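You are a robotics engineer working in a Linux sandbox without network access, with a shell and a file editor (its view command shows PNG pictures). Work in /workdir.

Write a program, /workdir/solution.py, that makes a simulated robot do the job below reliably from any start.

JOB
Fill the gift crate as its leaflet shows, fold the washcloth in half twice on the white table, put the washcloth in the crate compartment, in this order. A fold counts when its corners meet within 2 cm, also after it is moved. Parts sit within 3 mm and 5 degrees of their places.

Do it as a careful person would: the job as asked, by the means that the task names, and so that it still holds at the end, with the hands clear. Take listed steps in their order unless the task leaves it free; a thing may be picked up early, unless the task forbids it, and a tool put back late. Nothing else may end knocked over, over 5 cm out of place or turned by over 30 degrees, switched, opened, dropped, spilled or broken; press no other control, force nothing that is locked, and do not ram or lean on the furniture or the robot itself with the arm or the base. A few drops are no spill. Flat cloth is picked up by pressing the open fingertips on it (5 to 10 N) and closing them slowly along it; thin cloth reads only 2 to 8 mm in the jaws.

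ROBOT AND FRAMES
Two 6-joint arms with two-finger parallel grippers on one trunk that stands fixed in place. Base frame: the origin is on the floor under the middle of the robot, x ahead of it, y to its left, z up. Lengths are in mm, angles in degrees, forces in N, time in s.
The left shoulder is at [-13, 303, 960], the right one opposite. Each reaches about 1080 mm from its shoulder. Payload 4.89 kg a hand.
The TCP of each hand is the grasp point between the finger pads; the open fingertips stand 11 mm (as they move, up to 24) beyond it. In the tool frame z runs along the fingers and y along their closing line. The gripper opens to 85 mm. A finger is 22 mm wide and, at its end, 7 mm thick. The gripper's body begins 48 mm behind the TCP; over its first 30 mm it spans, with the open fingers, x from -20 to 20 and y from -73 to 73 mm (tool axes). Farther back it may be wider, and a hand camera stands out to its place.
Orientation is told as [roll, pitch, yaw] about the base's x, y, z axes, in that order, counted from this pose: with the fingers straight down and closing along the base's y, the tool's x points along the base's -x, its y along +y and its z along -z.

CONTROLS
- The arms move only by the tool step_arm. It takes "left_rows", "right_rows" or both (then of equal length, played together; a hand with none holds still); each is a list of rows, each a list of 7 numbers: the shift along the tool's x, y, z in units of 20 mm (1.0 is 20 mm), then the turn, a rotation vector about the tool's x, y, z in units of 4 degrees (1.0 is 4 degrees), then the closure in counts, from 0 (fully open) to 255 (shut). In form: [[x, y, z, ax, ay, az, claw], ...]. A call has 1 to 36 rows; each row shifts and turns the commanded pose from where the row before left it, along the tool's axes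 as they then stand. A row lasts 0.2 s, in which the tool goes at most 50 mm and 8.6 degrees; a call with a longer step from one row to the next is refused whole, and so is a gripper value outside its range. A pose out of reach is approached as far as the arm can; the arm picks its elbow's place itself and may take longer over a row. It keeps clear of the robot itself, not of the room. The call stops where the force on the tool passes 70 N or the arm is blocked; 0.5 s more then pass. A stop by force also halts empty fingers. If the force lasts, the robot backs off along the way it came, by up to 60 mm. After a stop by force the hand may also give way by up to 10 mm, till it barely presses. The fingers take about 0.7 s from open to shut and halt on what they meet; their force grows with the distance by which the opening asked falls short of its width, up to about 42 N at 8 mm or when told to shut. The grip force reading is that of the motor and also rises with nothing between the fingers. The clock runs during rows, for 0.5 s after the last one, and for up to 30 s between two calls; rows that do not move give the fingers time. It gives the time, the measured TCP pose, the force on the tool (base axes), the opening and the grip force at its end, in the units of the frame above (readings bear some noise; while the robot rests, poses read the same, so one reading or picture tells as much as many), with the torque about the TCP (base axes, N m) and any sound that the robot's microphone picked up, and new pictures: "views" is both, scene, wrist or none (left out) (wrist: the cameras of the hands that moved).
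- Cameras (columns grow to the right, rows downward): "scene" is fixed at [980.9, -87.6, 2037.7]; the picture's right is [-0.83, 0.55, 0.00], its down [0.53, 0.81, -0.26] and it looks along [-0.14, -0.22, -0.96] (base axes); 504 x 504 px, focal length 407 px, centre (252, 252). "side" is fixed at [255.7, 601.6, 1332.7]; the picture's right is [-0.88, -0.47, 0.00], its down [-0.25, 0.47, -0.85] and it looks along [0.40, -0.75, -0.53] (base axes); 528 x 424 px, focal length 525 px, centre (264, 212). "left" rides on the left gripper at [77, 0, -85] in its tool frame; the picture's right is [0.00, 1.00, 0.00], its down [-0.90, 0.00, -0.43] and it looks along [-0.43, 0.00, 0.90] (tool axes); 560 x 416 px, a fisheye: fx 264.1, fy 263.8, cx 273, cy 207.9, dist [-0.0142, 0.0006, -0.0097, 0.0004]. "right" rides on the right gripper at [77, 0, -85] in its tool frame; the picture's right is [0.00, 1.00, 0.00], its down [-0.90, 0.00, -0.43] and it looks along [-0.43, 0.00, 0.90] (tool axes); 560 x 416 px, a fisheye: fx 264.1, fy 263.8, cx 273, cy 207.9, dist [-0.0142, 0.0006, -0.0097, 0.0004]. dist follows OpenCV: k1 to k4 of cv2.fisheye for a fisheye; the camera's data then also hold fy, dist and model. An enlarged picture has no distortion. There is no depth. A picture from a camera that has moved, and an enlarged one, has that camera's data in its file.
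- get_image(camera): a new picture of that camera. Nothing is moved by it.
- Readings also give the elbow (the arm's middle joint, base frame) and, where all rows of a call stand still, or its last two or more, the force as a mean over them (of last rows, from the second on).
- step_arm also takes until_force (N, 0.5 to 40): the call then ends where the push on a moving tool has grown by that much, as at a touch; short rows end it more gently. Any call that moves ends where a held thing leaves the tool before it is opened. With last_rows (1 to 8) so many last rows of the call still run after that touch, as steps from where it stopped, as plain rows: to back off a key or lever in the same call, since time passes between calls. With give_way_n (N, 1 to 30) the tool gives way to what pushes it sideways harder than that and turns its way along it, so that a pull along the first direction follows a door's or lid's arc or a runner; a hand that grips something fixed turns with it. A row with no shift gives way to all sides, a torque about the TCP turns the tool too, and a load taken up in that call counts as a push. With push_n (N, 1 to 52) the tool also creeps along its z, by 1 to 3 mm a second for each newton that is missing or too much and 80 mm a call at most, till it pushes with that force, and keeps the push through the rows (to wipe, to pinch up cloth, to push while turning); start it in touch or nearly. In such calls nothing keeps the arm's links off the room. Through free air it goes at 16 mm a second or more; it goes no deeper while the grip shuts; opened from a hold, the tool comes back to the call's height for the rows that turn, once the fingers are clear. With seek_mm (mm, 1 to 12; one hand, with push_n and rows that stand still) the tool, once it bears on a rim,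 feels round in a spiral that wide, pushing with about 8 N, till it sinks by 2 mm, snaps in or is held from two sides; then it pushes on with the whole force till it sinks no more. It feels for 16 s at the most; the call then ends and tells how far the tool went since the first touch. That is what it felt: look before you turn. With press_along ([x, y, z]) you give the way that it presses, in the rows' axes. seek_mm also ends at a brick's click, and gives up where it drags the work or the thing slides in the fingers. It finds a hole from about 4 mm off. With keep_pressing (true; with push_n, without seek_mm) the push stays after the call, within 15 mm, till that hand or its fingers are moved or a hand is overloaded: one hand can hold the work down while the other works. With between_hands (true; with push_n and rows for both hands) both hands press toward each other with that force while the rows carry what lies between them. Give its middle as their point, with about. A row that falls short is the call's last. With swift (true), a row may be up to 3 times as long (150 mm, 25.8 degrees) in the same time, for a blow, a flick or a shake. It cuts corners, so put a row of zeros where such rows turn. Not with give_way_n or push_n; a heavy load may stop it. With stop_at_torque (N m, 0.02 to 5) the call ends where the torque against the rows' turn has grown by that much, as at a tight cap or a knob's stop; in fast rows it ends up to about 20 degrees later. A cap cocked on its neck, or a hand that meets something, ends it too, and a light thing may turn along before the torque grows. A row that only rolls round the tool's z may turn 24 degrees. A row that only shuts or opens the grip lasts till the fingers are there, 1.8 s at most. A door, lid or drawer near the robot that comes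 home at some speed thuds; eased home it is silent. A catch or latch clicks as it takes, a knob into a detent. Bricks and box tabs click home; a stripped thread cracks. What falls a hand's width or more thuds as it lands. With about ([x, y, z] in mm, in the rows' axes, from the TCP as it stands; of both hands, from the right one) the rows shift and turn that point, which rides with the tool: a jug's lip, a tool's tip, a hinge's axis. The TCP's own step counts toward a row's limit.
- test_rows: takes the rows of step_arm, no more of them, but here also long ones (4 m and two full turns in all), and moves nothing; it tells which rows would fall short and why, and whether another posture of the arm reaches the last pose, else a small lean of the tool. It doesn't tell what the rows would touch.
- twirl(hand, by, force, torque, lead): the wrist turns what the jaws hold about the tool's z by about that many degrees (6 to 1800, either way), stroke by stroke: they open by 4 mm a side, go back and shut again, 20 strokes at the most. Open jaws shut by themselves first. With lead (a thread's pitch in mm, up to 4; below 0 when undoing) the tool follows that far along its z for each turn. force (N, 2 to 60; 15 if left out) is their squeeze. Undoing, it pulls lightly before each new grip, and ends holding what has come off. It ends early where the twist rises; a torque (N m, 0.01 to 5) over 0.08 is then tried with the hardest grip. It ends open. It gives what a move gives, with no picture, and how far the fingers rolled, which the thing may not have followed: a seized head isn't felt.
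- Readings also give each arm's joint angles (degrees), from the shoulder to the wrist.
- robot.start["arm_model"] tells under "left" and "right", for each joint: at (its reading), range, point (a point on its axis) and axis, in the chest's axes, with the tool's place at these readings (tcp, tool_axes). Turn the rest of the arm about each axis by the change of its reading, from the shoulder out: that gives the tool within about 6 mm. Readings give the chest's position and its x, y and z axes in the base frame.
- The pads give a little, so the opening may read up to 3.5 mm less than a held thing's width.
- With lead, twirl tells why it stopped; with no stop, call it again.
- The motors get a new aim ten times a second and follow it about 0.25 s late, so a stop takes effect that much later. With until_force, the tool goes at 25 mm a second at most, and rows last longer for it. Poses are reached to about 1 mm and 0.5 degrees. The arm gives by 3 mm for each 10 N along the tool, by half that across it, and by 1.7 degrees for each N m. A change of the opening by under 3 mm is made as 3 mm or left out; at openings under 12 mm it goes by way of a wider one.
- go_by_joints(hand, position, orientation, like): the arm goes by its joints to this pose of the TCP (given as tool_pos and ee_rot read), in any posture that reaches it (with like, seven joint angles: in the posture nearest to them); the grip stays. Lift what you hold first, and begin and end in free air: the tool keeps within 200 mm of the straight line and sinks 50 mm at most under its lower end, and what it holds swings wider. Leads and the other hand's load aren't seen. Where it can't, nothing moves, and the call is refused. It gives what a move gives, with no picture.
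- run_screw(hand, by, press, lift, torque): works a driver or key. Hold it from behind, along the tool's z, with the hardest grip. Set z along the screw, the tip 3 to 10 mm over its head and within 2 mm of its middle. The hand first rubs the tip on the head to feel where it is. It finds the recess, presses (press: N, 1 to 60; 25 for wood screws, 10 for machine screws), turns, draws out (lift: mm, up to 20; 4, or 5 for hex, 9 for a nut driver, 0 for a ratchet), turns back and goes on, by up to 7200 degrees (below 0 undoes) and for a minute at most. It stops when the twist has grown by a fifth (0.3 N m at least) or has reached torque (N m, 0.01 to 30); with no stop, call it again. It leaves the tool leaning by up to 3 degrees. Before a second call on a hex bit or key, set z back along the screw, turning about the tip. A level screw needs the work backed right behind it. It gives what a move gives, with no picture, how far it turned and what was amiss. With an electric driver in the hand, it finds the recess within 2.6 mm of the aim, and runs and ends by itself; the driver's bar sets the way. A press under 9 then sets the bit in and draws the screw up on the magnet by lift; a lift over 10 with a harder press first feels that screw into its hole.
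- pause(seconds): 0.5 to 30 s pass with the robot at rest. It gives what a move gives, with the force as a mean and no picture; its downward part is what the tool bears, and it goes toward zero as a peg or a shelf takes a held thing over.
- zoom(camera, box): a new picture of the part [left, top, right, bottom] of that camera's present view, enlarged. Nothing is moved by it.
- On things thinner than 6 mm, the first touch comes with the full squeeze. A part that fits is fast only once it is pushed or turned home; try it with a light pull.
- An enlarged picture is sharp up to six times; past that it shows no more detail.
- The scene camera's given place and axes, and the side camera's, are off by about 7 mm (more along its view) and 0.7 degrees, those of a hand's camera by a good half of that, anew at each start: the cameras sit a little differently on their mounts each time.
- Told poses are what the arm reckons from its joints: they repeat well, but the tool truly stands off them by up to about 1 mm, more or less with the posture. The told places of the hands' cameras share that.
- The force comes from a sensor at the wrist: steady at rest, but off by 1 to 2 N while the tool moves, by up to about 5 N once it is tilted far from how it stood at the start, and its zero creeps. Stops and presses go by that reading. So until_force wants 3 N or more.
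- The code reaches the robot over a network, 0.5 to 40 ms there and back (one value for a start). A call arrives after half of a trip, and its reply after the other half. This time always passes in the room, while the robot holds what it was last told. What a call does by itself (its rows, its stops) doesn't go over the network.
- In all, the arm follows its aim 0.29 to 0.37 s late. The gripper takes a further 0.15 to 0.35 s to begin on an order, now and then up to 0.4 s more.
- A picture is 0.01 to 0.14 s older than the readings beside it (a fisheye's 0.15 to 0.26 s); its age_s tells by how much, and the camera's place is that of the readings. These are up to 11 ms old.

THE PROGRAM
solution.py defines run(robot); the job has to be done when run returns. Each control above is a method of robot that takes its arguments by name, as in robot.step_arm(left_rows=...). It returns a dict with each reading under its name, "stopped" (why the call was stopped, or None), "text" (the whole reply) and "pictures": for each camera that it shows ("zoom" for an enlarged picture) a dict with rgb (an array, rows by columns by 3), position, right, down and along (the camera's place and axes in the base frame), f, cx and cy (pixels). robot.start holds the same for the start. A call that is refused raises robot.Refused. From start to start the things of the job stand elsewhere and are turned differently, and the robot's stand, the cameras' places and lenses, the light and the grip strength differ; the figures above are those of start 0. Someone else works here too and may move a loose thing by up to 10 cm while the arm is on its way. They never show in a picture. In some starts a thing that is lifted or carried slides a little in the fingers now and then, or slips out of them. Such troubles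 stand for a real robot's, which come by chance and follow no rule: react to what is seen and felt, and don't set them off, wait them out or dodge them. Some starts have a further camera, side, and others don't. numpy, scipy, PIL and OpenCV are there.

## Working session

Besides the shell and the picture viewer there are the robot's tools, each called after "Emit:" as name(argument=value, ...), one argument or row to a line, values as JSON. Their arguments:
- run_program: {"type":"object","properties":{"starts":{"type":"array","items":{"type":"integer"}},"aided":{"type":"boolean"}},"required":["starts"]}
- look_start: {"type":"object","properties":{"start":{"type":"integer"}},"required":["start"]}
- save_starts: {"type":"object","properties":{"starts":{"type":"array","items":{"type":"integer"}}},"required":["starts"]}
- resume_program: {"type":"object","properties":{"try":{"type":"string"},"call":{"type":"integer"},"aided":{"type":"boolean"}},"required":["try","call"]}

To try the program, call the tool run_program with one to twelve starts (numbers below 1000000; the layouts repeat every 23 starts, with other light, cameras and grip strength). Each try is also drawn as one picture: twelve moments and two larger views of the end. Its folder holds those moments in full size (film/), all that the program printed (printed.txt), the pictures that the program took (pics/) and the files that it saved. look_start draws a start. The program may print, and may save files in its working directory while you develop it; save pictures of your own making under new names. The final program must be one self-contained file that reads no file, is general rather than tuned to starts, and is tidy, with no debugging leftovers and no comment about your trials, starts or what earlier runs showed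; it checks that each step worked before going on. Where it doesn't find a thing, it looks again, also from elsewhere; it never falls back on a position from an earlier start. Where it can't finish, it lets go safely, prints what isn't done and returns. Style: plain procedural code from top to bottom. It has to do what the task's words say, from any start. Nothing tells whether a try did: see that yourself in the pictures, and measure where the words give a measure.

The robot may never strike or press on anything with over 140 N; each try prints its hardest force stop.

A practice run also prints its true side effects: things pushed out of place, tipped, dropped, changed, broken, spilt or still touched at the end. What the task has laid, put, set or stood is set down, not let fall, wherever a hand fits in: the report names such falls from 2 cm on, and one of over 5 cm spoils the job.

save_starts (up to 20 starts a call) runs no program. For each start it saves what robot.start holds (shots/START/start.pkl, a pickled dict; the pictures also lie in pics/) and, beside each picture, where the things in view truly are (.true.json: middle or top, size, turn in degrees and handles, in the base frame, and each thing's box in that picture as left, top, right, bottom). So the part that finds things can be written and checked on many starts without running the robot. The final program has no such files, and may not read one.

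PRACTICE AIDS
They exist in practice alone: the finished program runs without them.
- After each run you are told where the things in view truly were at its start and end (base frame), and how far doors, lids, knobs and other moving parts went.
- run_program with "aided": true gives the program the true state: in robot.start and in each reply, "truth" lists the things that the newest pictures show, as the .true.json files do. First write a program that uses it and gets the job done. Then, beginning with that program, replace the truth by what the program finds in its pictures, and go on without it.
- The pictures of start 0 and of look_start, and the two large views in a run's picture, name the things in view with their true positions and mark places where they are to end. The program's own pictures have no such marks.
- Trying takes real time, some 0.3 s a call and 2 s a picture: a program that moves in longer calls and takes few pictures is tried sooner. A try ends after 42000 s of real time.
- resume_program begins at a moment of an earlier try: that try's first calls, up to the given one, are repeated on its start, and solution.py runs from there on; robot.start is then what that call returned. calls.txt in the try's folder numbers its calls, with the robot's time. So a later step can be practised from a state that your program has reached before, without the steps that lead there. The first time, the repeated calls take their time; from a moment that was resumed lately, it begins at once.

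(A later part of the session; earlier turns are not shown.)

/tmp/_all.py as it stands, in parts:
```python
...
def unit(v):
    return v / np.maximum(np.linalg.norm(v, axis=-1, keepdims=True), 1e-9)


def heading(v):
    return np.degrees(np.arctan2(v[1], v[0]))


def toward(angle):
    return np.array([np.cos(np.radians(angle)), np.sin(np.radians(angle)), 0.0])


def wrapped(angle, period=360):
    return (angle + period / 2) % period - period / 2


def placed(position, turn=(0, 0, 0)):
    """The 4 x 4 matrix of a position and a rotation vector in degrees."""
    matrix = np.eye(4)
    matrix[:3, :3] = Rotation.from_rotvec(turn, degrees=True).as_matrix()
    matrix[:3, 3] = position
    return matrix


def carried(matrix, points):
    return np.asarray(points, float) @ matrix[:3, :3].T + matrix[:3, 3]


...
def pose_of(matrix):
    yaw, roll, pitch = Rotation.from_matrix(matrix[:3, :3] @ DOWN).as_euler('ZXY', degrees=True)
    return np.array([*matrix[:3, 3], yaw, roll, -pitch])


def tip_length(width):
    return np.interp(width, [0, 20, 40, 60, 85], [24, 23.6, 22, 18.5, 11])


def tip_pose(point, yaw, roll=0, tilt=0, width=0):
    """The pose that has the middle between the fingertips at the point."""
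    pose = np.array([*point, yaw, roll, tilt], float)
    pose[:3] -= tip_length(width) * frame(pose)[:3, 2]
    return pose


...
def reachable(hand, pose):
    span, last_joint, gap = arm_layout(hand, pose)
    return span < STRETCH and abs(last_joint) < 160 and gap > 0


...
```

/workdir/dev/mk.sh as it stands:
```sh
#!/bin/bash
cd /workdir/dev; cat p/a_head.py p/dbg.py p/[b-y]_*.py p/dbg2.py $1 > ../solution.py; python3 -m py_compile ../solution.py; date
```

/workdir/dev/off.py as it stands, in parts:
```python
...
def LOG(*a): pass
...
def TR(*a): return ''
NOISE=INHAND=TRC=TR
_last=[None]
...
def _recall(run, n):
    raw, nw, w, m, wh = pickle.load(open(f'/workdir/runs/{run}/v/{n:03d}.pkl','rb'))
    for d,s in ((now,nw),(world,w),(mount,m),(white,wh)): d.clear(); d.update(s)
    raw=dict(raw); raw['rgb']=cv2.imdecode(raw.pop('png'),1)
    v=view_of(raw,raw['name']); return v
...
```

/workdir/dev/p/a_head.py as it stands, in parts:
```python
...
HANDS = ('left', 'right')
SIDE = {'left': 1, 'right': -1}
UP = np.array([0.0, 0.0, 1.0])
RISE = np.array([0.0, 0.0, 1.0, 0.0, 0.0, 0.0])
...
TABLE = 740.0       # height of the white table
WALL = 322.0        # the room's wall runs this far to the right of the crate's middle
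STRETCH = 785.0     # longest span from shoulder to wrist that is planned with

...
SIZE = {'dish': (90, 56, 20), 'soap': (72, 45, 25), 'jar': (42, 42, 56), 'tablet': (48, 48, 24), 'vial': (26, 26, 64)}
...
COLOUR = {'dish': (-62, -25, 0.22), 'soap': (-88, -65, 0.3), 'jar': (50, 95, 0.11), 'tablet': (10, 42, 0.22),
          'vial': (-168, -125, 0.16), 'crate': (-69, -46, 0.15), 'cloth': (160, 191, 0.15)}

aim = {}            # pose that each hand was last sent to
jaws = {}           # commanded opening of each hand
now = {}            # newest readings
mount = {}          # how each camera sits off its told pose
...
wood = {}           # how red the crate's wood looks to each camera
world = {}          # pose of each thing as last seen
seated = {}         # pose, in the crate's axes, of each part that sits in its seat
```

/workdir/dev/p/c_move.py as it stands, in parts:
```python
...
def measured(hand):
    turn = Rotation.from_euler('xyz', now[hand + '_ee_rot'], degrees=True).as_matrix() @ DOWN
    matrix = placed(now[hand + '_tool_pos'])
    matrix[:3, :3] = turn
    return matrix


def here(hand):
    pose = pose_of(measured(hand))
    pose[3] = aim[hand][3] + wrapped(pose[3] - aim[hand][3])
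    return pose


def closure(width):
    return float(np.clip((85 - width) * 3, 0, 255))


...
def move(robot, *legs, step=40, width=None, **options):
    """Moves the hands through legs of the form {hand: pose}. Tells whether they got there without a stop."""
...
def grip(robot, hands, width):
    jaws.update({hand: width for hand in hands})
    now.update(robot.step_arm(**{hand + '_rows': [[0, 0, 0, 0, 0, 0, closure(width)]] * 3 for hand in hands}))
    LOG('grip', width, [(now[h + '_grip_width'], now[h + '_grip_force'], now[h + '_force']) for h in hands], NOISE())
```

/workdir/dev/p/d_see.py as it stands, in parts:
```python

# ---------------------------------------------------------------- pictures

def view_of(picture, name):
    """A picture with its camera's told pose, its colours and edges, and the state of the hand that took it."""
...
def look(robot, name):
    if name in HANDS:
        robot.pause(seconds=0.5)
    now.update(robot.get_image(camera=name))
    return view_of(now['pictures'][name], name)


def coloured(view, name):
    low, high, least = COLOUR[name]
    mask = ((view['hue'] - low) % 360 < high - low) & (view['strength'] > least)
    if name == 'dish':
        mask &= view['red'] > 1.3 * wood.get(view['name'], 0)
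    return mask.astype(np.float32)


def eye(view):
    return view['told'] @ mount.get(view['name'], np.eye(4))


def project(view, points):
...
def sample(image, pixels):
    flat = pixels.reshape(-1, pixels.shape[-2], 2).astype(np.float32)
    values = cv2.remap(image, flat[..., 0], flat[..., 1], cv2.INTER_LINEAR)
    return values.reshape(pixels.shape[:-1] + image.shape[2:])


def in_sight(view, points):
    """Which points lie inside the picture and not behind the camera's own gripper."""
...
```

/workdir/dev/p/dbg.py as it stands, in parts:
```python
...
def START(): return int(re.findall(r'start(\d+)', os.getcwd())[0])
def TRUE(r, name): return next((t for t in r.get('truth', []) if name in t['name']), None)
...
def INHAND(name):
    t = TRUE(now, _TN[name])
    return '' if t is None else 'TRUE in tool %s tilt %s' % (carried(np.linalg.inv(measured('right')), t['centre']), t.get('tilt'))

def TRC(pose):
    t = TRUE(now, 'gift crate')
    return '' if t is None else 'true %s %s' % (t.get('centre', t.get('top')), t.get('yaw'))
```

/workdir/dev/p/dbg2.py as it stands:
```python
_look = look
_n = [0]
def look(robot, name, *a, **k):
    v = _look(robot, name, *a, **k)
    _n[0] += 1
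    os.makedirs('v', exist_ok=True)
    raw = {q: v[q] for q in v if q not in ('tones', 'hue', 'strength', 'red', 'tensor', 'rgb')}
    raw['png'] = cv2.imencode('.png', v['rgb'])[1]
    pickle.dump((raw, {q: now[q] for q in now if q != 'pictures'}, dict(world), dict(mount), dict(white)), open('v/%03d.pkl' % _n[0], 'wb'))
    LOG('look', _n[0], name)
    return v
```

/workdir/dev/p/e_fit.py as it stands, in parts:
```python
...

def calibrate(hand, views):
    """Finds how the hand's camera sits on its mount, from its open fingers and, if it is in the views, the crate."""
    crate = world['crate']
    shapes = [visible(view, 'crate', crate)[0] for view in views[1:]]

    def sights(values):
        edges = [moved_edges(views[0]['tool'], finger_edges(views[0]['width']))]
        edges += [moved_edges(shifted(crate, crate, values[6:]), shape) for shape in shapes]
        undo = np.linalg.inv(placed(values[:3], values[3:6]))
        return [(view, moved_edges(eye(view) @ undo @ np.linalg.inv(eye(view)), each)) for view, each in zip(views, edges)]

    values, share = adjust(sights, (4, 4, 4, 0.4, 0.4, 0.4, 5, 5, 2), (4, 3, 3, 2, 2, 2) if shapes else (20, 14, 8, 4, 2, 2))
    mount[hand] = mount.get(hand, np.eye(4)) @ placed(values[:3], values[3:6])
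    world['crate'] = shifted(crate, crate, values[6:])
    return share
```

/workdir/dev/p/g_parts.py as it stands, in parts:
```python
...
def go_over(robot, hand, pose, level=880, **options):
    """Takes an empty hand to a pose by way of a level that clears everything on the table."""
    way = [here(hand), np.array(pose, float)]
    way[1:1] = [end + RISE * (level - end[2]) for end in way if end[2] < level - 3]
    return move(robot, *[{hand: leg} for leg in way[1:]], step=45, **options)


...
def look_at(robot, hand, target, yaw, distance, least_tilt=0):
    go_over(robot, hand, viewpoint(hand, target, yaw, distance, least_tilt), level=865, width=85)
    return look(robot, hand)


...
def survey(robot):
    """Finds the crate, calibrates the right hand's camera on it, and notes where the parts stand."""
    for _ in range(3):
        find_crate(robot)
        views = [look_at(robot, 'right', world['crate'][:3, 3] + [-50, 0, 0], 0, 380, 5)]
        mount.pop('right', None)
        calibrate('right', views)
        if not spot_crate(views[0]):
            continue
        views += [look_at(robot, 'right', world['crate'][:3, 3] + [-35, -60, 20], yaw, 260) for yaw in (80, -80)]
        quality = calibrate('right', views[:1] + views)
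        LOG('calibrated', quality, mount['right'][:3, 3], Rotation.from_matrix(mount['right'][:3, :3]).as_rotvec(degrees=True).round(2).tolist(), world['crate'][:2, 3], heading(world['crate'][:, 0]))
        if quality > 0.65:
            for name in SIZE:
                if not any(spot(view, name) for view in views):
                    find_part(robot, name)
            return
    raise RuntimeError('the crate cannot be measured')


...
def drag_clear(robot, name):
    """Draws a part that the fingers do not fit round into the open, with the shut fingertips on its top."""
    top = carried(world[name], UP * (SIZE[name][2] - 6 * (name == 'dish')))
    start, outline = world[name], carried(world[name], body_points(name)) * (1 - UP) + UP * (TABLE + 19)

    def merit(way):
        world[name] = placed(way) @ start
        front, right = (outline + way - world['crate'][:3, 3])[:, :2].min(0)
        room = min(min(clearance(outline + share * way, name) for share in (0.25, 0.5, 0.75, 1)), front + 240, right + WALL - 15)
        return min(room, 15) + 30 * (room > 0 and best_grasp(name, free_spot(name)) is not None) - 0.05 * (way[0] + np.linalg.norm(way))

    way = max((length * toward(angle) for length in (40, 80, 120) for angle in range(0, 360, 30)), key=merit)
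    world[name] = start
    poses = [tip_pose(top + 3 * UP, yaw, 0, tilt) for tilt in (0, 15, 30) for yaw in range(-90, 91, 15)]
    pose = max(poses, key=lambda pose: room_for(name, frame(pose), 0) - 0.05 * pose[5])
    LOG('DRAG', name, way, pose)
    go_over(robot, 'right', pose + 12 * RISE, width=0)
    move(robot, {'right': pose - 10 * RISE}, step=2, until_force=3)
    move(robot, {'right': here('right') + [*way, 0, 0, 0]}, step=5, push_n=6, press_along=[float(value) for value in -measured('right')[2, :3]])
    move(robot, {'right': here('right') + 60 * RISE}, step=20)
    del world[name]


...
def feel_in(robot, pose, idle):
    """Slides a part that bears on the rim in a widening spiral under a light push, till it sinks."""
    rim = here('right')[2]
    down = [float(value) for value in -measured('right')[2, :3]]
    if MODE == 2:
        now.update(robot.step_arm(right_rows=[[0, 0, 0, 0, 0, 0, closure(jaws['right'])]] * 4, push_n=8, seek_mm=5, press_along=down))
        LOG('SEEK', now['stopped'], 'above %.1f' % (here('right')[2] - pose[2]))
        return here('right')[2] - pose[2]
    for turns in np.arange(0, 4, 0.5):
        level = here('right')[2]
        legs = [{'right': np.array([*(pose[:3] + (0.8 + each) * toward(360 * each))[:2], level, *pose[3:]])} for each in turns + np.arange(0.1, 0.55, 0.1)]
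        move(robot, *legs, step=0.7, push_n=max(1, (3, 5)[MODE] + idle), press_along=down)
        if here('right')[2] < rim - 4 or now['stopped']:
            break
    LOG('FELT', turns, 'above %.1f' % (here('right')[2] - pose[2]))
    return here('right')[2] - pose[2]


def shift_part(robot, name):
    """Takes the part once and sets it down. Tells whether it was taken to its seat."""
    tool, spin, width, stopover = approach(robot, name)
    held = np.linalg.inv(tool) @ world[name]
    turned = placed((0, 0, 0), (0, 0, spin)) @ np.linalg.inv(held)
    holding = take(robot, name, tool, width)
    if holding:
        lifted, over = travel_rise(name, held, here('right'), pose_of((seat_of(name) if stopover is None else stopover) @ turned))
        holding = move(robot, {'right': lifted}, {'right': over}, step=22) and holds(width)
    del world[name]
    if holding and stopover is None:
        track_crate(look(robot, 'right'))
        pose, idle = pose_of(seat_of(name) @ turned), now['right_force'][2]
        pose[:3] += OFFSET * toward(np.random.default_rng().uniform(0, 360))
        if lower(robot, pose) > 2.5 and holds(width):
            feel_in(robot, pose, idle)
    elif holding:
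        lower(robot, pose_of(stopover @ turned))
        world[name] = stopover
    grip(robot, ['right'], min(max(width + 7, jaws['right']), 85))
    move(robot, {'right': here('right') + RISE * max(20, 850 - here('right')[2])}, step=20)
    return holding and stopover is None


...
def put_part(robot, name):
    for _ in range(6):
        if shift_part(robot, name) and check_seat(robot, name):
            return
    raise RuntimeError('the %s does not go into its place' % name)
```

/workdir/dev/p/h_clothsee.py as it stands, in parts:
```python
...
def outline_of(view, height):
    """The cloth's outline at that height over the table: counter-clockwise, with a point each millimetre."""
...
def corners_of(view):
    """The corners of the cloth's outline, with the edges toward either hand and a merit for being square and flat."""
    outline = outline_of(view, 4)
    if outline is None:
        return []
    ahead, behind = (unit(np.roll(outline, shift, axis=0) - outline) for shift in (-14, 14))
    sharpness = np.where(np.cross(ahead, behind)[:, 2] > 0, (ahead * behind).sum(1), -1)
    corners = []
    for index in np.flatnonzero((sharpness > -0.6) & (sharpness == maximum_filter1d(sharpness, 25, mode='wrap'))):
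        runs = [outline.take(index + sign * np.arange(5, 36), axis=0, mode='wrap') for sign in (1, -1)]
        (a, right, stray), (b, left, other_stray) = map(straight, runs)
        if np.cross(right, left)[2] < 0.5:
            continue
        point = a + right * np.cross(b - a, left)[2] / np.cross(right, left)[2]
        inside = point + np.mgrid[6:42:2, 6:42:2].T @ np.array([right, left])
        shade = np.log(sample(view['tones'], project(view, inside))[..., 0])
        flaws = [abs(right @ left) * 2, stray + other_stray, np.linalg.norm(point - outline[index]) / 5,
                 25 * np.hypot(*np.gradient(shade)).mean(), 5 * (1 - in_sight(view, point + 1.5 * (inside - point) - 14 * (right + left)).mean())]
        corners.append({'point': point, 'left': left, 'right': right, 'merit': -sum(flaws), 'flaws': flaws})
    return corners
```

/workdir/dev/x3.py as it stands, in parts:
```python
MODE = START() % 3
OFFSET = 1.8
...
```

View /tmp/c.png

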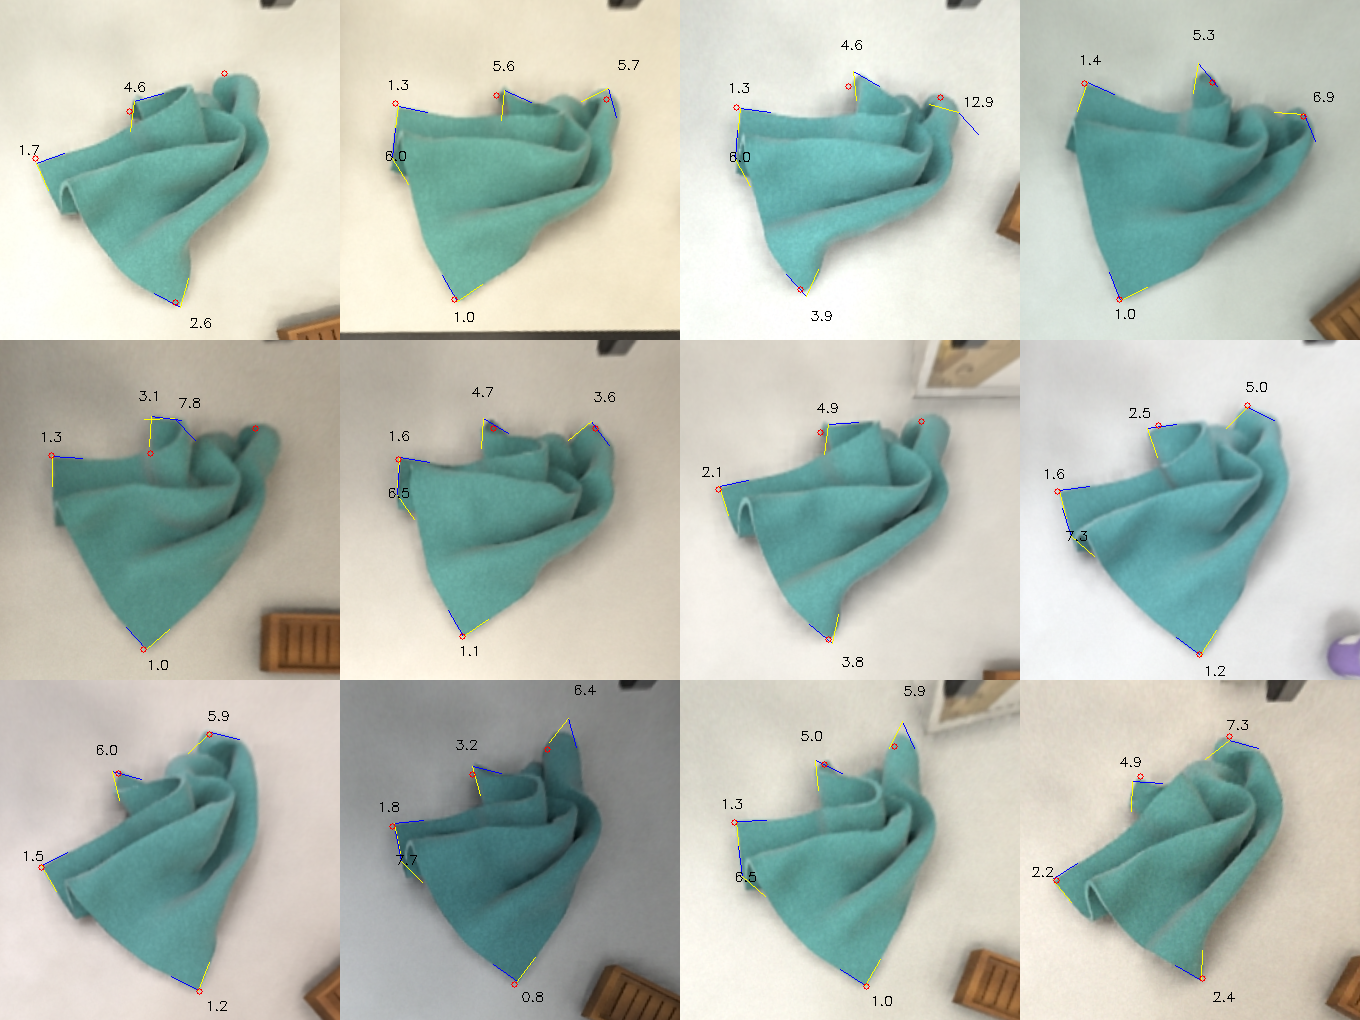

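```bash
cd /workdir/dev; python3 - <<'E'
import re
def sub(f,a,b,c=1):
    s=open(f).read(); assert a in s,(f,a); open(f,'w').write(s.replace(a,b) if c==0 else s.replace(a,b,c))
sub('p/a_head.py',"'cloth': (160, 191, 0.15)","'cloth': (160, 195, 0.22)")
sub('p/a_head.py',"world = {} ","table = {}          # where the table's front edge and the wall beside it run\nworld = {} ")
sub('p/a_head.py',"STRETCH =","CLOTH = 280.0       # side of the washcloth\nSTRETCH =")
sub('p/h_clothsee.py',"np.arange(5, 36)","np.arange(5, 29)")
sub('p/d_see.py',"view['red'] > 1.3 * wood","view['red'] > 1.15 * wood")
sub('p/g_parts.py',"""    if MODE == 2:
        now.update(robot.step_arm(right_rows=[[0, 0, 0, 0, 0, 0, closure(jaws['right'])]] * 4, push_n=8, seek_mm=5, press_along=down))
        LOG('SEEK', now['stopped'], 'above %.1f' % (here('right')[2] - pose[2]))
        return here('right')[2] - pose[2]
""","")
sub('p/g_parts.py',"(3, 5)[MODE] + idle","5 + idle")
sub('p/g_parts.py',"        pose[:3] += OFFSET * toward(np.random.default_rng().uniform(0, 360))\n","")
sub('p/g_parts.py',"    down = [float(value) for value in -measured('right')[2, :3]]\n","")
sub('p/g_parts.py',"press_along=down)","press_along=downward('right'))")
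sub('p/g_parts.py',"press_along=[float(value) for value in -measured('right')[2, :3]]","press_along=downward('right')")
sub('p/c_move.py',"def closure(","def downward(hand):\n    return [float(value) for value in -measured(hand)[2, :3]]\n\n\ndef closure(")
sub('p/e_fit.py','''def calibrate(hand, views):
    """Finds how the hand's camera sits on its mount, from its open fingers and, if it is in the views, the crate."""''','''def spot_table(view):
    """Notes the table's front edge: the step from the dark floor to the white top."""
    grid = np.stack(np.meshgrid(np.arange(450.0, 850), np.arange(-300.0, 300, 10) + world['crate'][1, 3], TABLE), -1)[:, :, 0]
    steps = gaussian_filter1d(sample(view['tones'], project(view, grid))[..., 0], 3, order=1) * in_sight(view, grid)
    table['front'] = grid[0, steps.sum(0).argmax(), 0]
    LOG('front', table['front'] - world['crate'][0, 3])


def calibrate(hand, views, doubt=1.0):
    """Finds how the hand's camera sits on its mount, from its open fingers and, if it is in the views, the crate."""''')
sub('p/e_fit.py',"(4, 4, 4, 0.4, 0.4, 0.4, 5, 5, 2)","(4, 4, 4, 0.4, 0.4, 0.4, 5 * doubt, 5 * doubt, 2 * doubt)")
sub('p/g_parts.py',"        if quality > 0.65:\n","        if quality > 0.65:\n            spot_table(views[0])\n")
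sub('p/dbg.py',"def TRC(","""def OWN():
    t = TRUE(now, 'washcloth')
    return None if t is None else np.array(t['own_corners'])
def CERR(p):
    o = OWN()
    if o is None: return ''
    i = np.linalg.norm((o - p)[:, :2], axis=1).argmin(); return 'c%d %s' % (i, (p - o[i]).round(1))
def CLOG(tag):
    o = OWN()
    if o is None: return LOG('CLOTH', tag, 'unseen')
    D = o[:, None] - o[None]; t = TRUE(now, 'washcloth')
    LOG('CLOTH', tag, (o[0] - [table['front'], world['crate'][1, 3], 740]).astype(int).tolist(), (o[1:] - o[0]).astype(int).tolist(), 'max2d %.0f 3d %.0f' % (np.linalg.norm(D[..., :2], axis=2).max(), np.linalg.norm(D, axis=2).max()), 'open', t['lies_open'], 'top', t['top_z'] - 740)
def TRC(""")
sub('off.py',"NOISE=INHAND=TRC=TR","NOISE=INHAND=TRC=CERR=CLOG=TR")
sub('off.py',"    raw=dict(raw);","    table['front']=w['crate'][0,3]-245 if 'crate' in w else 0\n    raw=dict(raw);")
E
cat >> p/h_clothsee.py <<'E'


def corner_near(view, point, span):
    """The best corner within span of a point, if there is a fair one."""
    near = [each for each in corners_of(view) if np.linalg.norm(each['point'] - point) < span and each['merit'] > -5]
    return max(near, key=lambda each: each['merit'] - np.linalg.norm(each['point'] - point) / 15, default=None)


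def best_pair(corners):
    """The two corners, for the right and the left hand, that are most likely the ends of one edge."""
    def merit(pair):
        right, left = pair
        way = left['point'] - right['point']
        length = np.linalg.norm(way)
        return (right['merit'] + left['merit'] + 3 * (right['left'] - left['right']) @ way / length + 2 * way[1] / length
                - max(180 - length, length - CLOTH, 0) / 10)

    pairs = [(a, b) for a in corners for b in corners if a is not b and a['left'][1] > -0.2 and b['right'][1] < 0.2]
    return max(pairs, key=merit, default=None)


def oblong_of(view, height):
    """The rectangle round the cloth: its pose with x pointing away from the robot, its size, and how well it is filled."""
    outline = outline_of(view, height)
    if outline is None:
        return None, np.zeros(2), 0.0
    yaw = wrapped(cv2.minAreaRect(np.float32(outline[:, :2]))[2], 90)
    pose = placed([*outline[:, :2].mean(0), TABLE], (0, 0, yaw))
    local = carried(np.linalg.inv(pose), outline)[:, :2]
    low, high = local.min(0), local.max(0)
    return pose @ placed([*(low + high) / 2, 0]), high - low, cv2.contourArea(np.float32(local)) / np.prod(high - low)
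E
cat > p/i_cloth.py <<'E'

# ---------------------------------------------------------------- handling the cloth

def work_place():
    """The point on the table's front edge behind which the cloth is folded."""
    return np.array([table['front'], world['crate'][1, 3] + 365, TABLE])


def in_reach(hand, point, yaw, roll=0, width=0, others=()):
    """The pose with the fingertips on the point that leans least and is in reach, there and at the other points."""
    for tilt in sorted(range(-40, 41, 5), key=abs):
        poses = [tip_pose(each, yaw, roll, tilt, width) for each in (point, *others)]
        if all(reachable(hand, pose + rise * RISE) for pose in poses for rise in (0, 90)):
            return poses[0] + RISE * (11 * abs(np.sin(np.radians(tilt))) + (width / 2 + 7) * abs(np.sin(np.radians(roll))))
    return None


def tips(hand):
    return carried(measured(hand), UP * tip_length(0))


def has_cloth(*hands):
    return all(now[hand + '_grip_width'] > 1.5 for hand in hands)


def pinch(robot, hand, pose, width, force, drift=0):
    """Presses the open fingertips on the cloth, shuts them slowly, shifting by drift as they go, and lifts a little."""
    move(robot, {hand: pose + 30 * RISE}, step=30, width=width)
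    idle = now[hand + '_force'][2]
    move(robot, {hand: pose + 3 * RISE}, step=14)
    slide = measured(hand)[:3, :3].T @ toward(pose[3] + 90) * drift / 8 / 20
    rows = [[0, 0, 0, 0, 0, 0, closure(width)]] * 3
    rows += [[*map(float, slide), 0, 0, 0, closure(each)] for each in np.linspace(width, 10, 9)[1:]]
    rows += [[0, 0, 0, 0, 0, 0, closure(0)]] * 4
    jaws[hand] = 0
    now.update(robot.step_arm(**{hand + '_rows': rows}, push_n=force + idle, press_along=downward(hand)))
    LOG('pinched', hand, tips(hand) - [0, 0, 740], 'tilt', pose[5], 'yaw %.0f' % pose[3], now[hand + '_grip_width'], now['stopped'] or '')
    move(robot, {hand: here(hand) + 20 * RISE}, step=10)
    return has_cloth(hand)


def let_go(robot, hands, width):
    grip(robot, hands, width)
    risen = {hand: here(hand) + 25 * RISE for hand in hands}
    move(robot, risen, step=12)
    move(robot, {hand: pose + RISE * max(0, 865 - pose[2]) for hand, pose in risen.items()})


def park_left(robot):
    go_over(robot, 'left', np.array([480, max(work_place()[1] + 280, 220), 1000, -30, 0, 0]), width=85)


def cloth_view(robot, target, distance):
    return look_at(robot, 'right', target, 0, distance)


def take_corner(robot, hand, corner):
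    """Looks at a corner from close by and pinches it, with the outer finger beside the edge toward the other hand."""
    toward_other, away = ('left', 'right') if hand == 'right' else ('right', 'left')

    def grip_on(corner):
        yaw = wrapped(heading(corner[toward_other]) + 90 * SIDE[hand]) - 90 * SIDE[hand]
        return in_reach(hand, corner['point'] + 15 * toward(yaw) + 17 * toward(yaw + 90 * SIDE[hand]) + 2 * UP, yaw, 0, 44)

    for _ in range(3):
        pose = grip_on(corner)
        if pose is None:
            return False
        go_over(robot, hand, pose + 75 * RISE, level=840, width=70)
        expected, corner = corner['point'], corner_near(look(robot, hand), corner['point'], 45)
        if corner is None:
            return False
        LOG('corner', hand, CERR(corner['point']), 'merit %.1f' % corner['merit'], 'moved %.0f' % np.linalg.norm(corner['point'] - expected))
        pose = grip_on(corner)
        if pose is not None and np.linalg.norm(corner['point'] - expected) < 20:
            return pinch(robot, hand, pose, 44, 7)
    return False


def take_edge(robot, view):
    """Takes two neighbouring corners, one in each hand. Slack between them is drawn out before the second is taken."""
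    pair = best_pair(corners_of(view))
    if pair is None or not take_corner(robot, 'right', pair[0]):
        return False
    way, left = pair[1]['point'] - pair[0]['point'], pair[1]
    slack = CLOTH - np.linalg.norm(way)
    if slack > 20:
        move(robot, {'right': tip_pose(tips('right') - unit(way) * slack, aim['right'][3], 0, 25)}, step=15)
        view = look_at(robot, 'left', left['point'], -60, 230)
        left = corner_near(view, tips('right') + unit(way) * (CLOTH - 15), 70)
        CLOG('pulled')
    return left is not None and take_corner(robot, 'left', left) and has_cloth('right')


def both_at(point, span, lean=0, turn=0):
    """Poses of both hands that hold an edge level across a point, leaning forward."""
    return {hand: tip_pose(point + span / 2 * toward(turn + 90 * SIDE[hand]), turn - 90 * SIDE[hand], SIDE[hand] * lean) for hand in HANDS}


def draw_flat(robot):
    """Hangs the cloth by the held edge and draws it over the table's front edge, so that it lies flat behind the hands."""
    front, span = work_place(), CLOTH - 33
    narrow = min(np.linalg.norm(tips('left') - tips('right')), span) - 10
    raised = {hand: here(hand) + [-20, 0, 60, 0, 0, 0] for hand in HANDS}
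    if not move(robot, raised, both_at(front + [20, 0, 230], narrow), both_at(front + [-50, 0, 260], narrow), step=30):
        return None
    if not move(robot, both_at(front + [-50, 0, 260], span), step=5, until_force=5):
        span = np.linalg.norm(tips('left') - tips('right')) - 8
    LOG('span %.0f' % span, now['left_force'], now['right_force'])
    legs = [both_at(front + [x, 0, z], span, lean) for x, z, lean in V['way']]
    return span if move(robot, *legs, step=25) and has_cloth(*HANDS) else None


def fold_back(robot, span):
    """Brings the held edge back over the cloth, onto the corners that lie near the table's front."""
    front = work_place()
    move(robot, both_at(front + [205, 0, 65], span, 25), both_at(front + [150, 0, 100], span, 10), step=20)
    corners = [corner_near(look(robot, hand), front + [25, SIDE[hand] * CLOTH / 2, 4], 60) for hand in HANDS]
    CLOG('top of arc')
    if None in corners:
        return False
    left, right = (each['point'] for each in corners)
    LOG('free corners', CERR(left), CERR(right), 'length %.0f' % np.linalg.norm(left - right))
    turn = heading(left - right) - 90
    end = (left + right) / 2 + V['back'] * toward(turn) - V['shear'] * toward(turn + 90) + 11 * UP
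    return move(robot, both_at(end + [30, 0, 42], span, 5, turn), both_at(end, span, 0, turn), step=15)


def fold_across(robot, pose, size):
    """Folds the left end of the doubled cloth onto its right end."""
    yaw = heading(pose[:, 0])
    start, end = carried(pose, [[V['f2'] - size[0] / 2, CLOTH - size[1] / 2 - V['shear'] - 20, 8], [V['f2'] - size[0] / 2, V['short'] - size[1] / 2 + V['shear'], 26]])
    grasp = in_reach('right', start, yaw, -10, 50)
    go_over(robot, 'right', grasp + 60 * RISE, width=50)
    if not pinch(robot, 'right', grasp, 50, 7, -20):
        return False
    length = np.linalg.norm(end - start)
    legs = [{'right': tip_pose(start + share * (end - start) + rise * length * UP, yaw, roll, grasp[5])}
            for share, rise, roll in ((0.3, 0.29, -5), (0.6, 0.40, 0), (0.85, 0.21, 0), (1, 0, 0))]
    return move(robot, *legs, step=18)


def carry_in(robot, pose, size):
    """Takes the folded cloth by the point where its corners meet and lays it into the crate's compartment."""
    yaw = heading(pose[:, 0]) + 45
    grasp = in_reach('right', carried(pose, [*(23 - size / 2), 10]), yaw, 0, 80)
    go_over(robot, 'right', grasp + 60 * RISE, width=80)
    if not pinch(robot, 'right', grasp, 80, 10):
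        return False
    crate = world['crate']
    end, diagonal = carried(crate, [*([0, 80] + (23 - size / 2)), 26]), toward(heading(crate[:, 0]) + 45)
    start, turn = tips('right'), heading(diagonal)
    hang = V['hang']
    legs = [tip_pose(start + 35 * toward(yaw) + 90 * UP, yaw), tip_pose(start + 90 * toward(yaw) + 200 * UP, yaw),
            tip_pose(end + hang * diagonal + 200 * UP, turn, 0, V['lean'])]
    move(robot, *[{'right': leg} for leg in legs], step=20)
    look(robot, 'right'); CLOG('hanging')
    legs = [tip_pose(end + along * diagonal + rise * UP, turn, 0, V['lean'] * along / hang) for along, rise in ((hang, 145), (0.6 * hang, 100), (0.2 * hang, 35), (0, 0))]
    return move(robot, *[{'right': leg} for leg in legs], step=12)
E
cat > x4.py <<'E'
K = START()
V = dict(way=[((-50, 50, 0), (40, 40, 10), (262, 25, 33)), ((-20, 240, 0), (100, 120, 15), (220, 40, 30), (262, 25, 33))][K % 4 == 3], back=39, shear=7, f2=60, short=32, hang=(140, 110)[K % 2], lean=(0, 20, 20)[K % 3])
def SIDEPIC(robot, P, rad):
    for cam in ('side', 'scene'):
        if cam in robot.start['pictures']:
            v = view_of(robot.start['pictures'][cam], cam); u = project(v, np.array(P)); h = rad * v['f'] / np.linalg.norm(P - eye(v)[:3, 3]); H, W = v['rgb'].shape[:2]
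            try: now.update(robot.zoom(camera=cam, box=[int(max(0, u[0] - h)), int(max(0, u[1] - h)), int(min(W, u[0] + h)), int(min(H, u[1] + h))]))
            except robot.Refused: continue
            return
def run(robot):
    now.update(robot.start); aim.update({h: pose_of(measured(h)) for h in HANDS}); jaws.update(left=85, right=85)
    LOG('V', V)
    go_over(robot, 'left', np.array([480, 220, 1080, 0, 0, 0.0]))
    survey(robot)
    for name in SIZE:
        if world[name][1, 3] > world['crate'][1, 3] + 90 and (name != 'soap' or 'dish' in seated): put_part(robot, name)
    go_over(robot, 'right', np.array([500, world['crate'][1, 3] - 100, 950, 0, 0, 0]))
    views = [look_at(robot, 'left', world['crate'][:3, 3] + [0, 100, 0], -45, 350)]
    calibrate('left', views); m0 = mount['left'].copy()
    q = calibrate('left', views * 2, 0.01)
    LOG('left calibrated', q, (np.linalg.inv(m0) @ mount['left'])[:3, 3])
    park_left(robot)
    front = work_place()
    target = front + [200, 80, 0]
    for attempt in range(4):
        view = cloth_view(robot, target, 340); target = front + [160, 0, 0]
        pose, size, fill = oblong_of(view, 4); CLOG('seen'); LOG('oblong', size, '%.2f' % fill)
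        flat = size.min() > 260 and fill > 0.93
        span = take_edge(robot, view) and draw_flat(robot)
        done = span and flat and fold_back(robot, span)
        let_go(robot, HANDS, 30); park_left(robot)
        if done: break
    else: return
    pose, size, fill = oblong_of(cloth_view(robot, front + [95, 0, 0], 260), 7); CLOG('FOLD1'); LOG('oblong', size, '%.2f' % fill, heading(pose[:, 0]))
    fold_across(robot, pose, size); let_go(robot, ['right'], 40)
    pose, size, fill = oblong_of(cloth_view(robot, front + [95, -70, 0], 220), 12); CLOG('FOLD2'); LOG('oblong', size, '%.2f' % fill, heading(pose[:, 0]))
    carry_in(robot, pose, size); let_go(robot, ['right'], 50)
    view = cloth_view(robot, carried(world['crate'], [0, 80, 20]), 240); CLOG('END')
E
./mk.sh x4.py
```

```text
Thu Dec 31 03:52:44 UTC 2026
```

```bash
cd /workdir/dev; sed -i "s|CLOTH - size\[1\] / 2 - V\['shear'\] - 20, 8\]|size[1] / 2 - 21, 8]|" p/i_cloth.py; sed -i 's/short=32/short=37/' x4.py; ./mk.sh x4.py
```

```text
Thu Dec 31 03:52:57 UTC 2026
```

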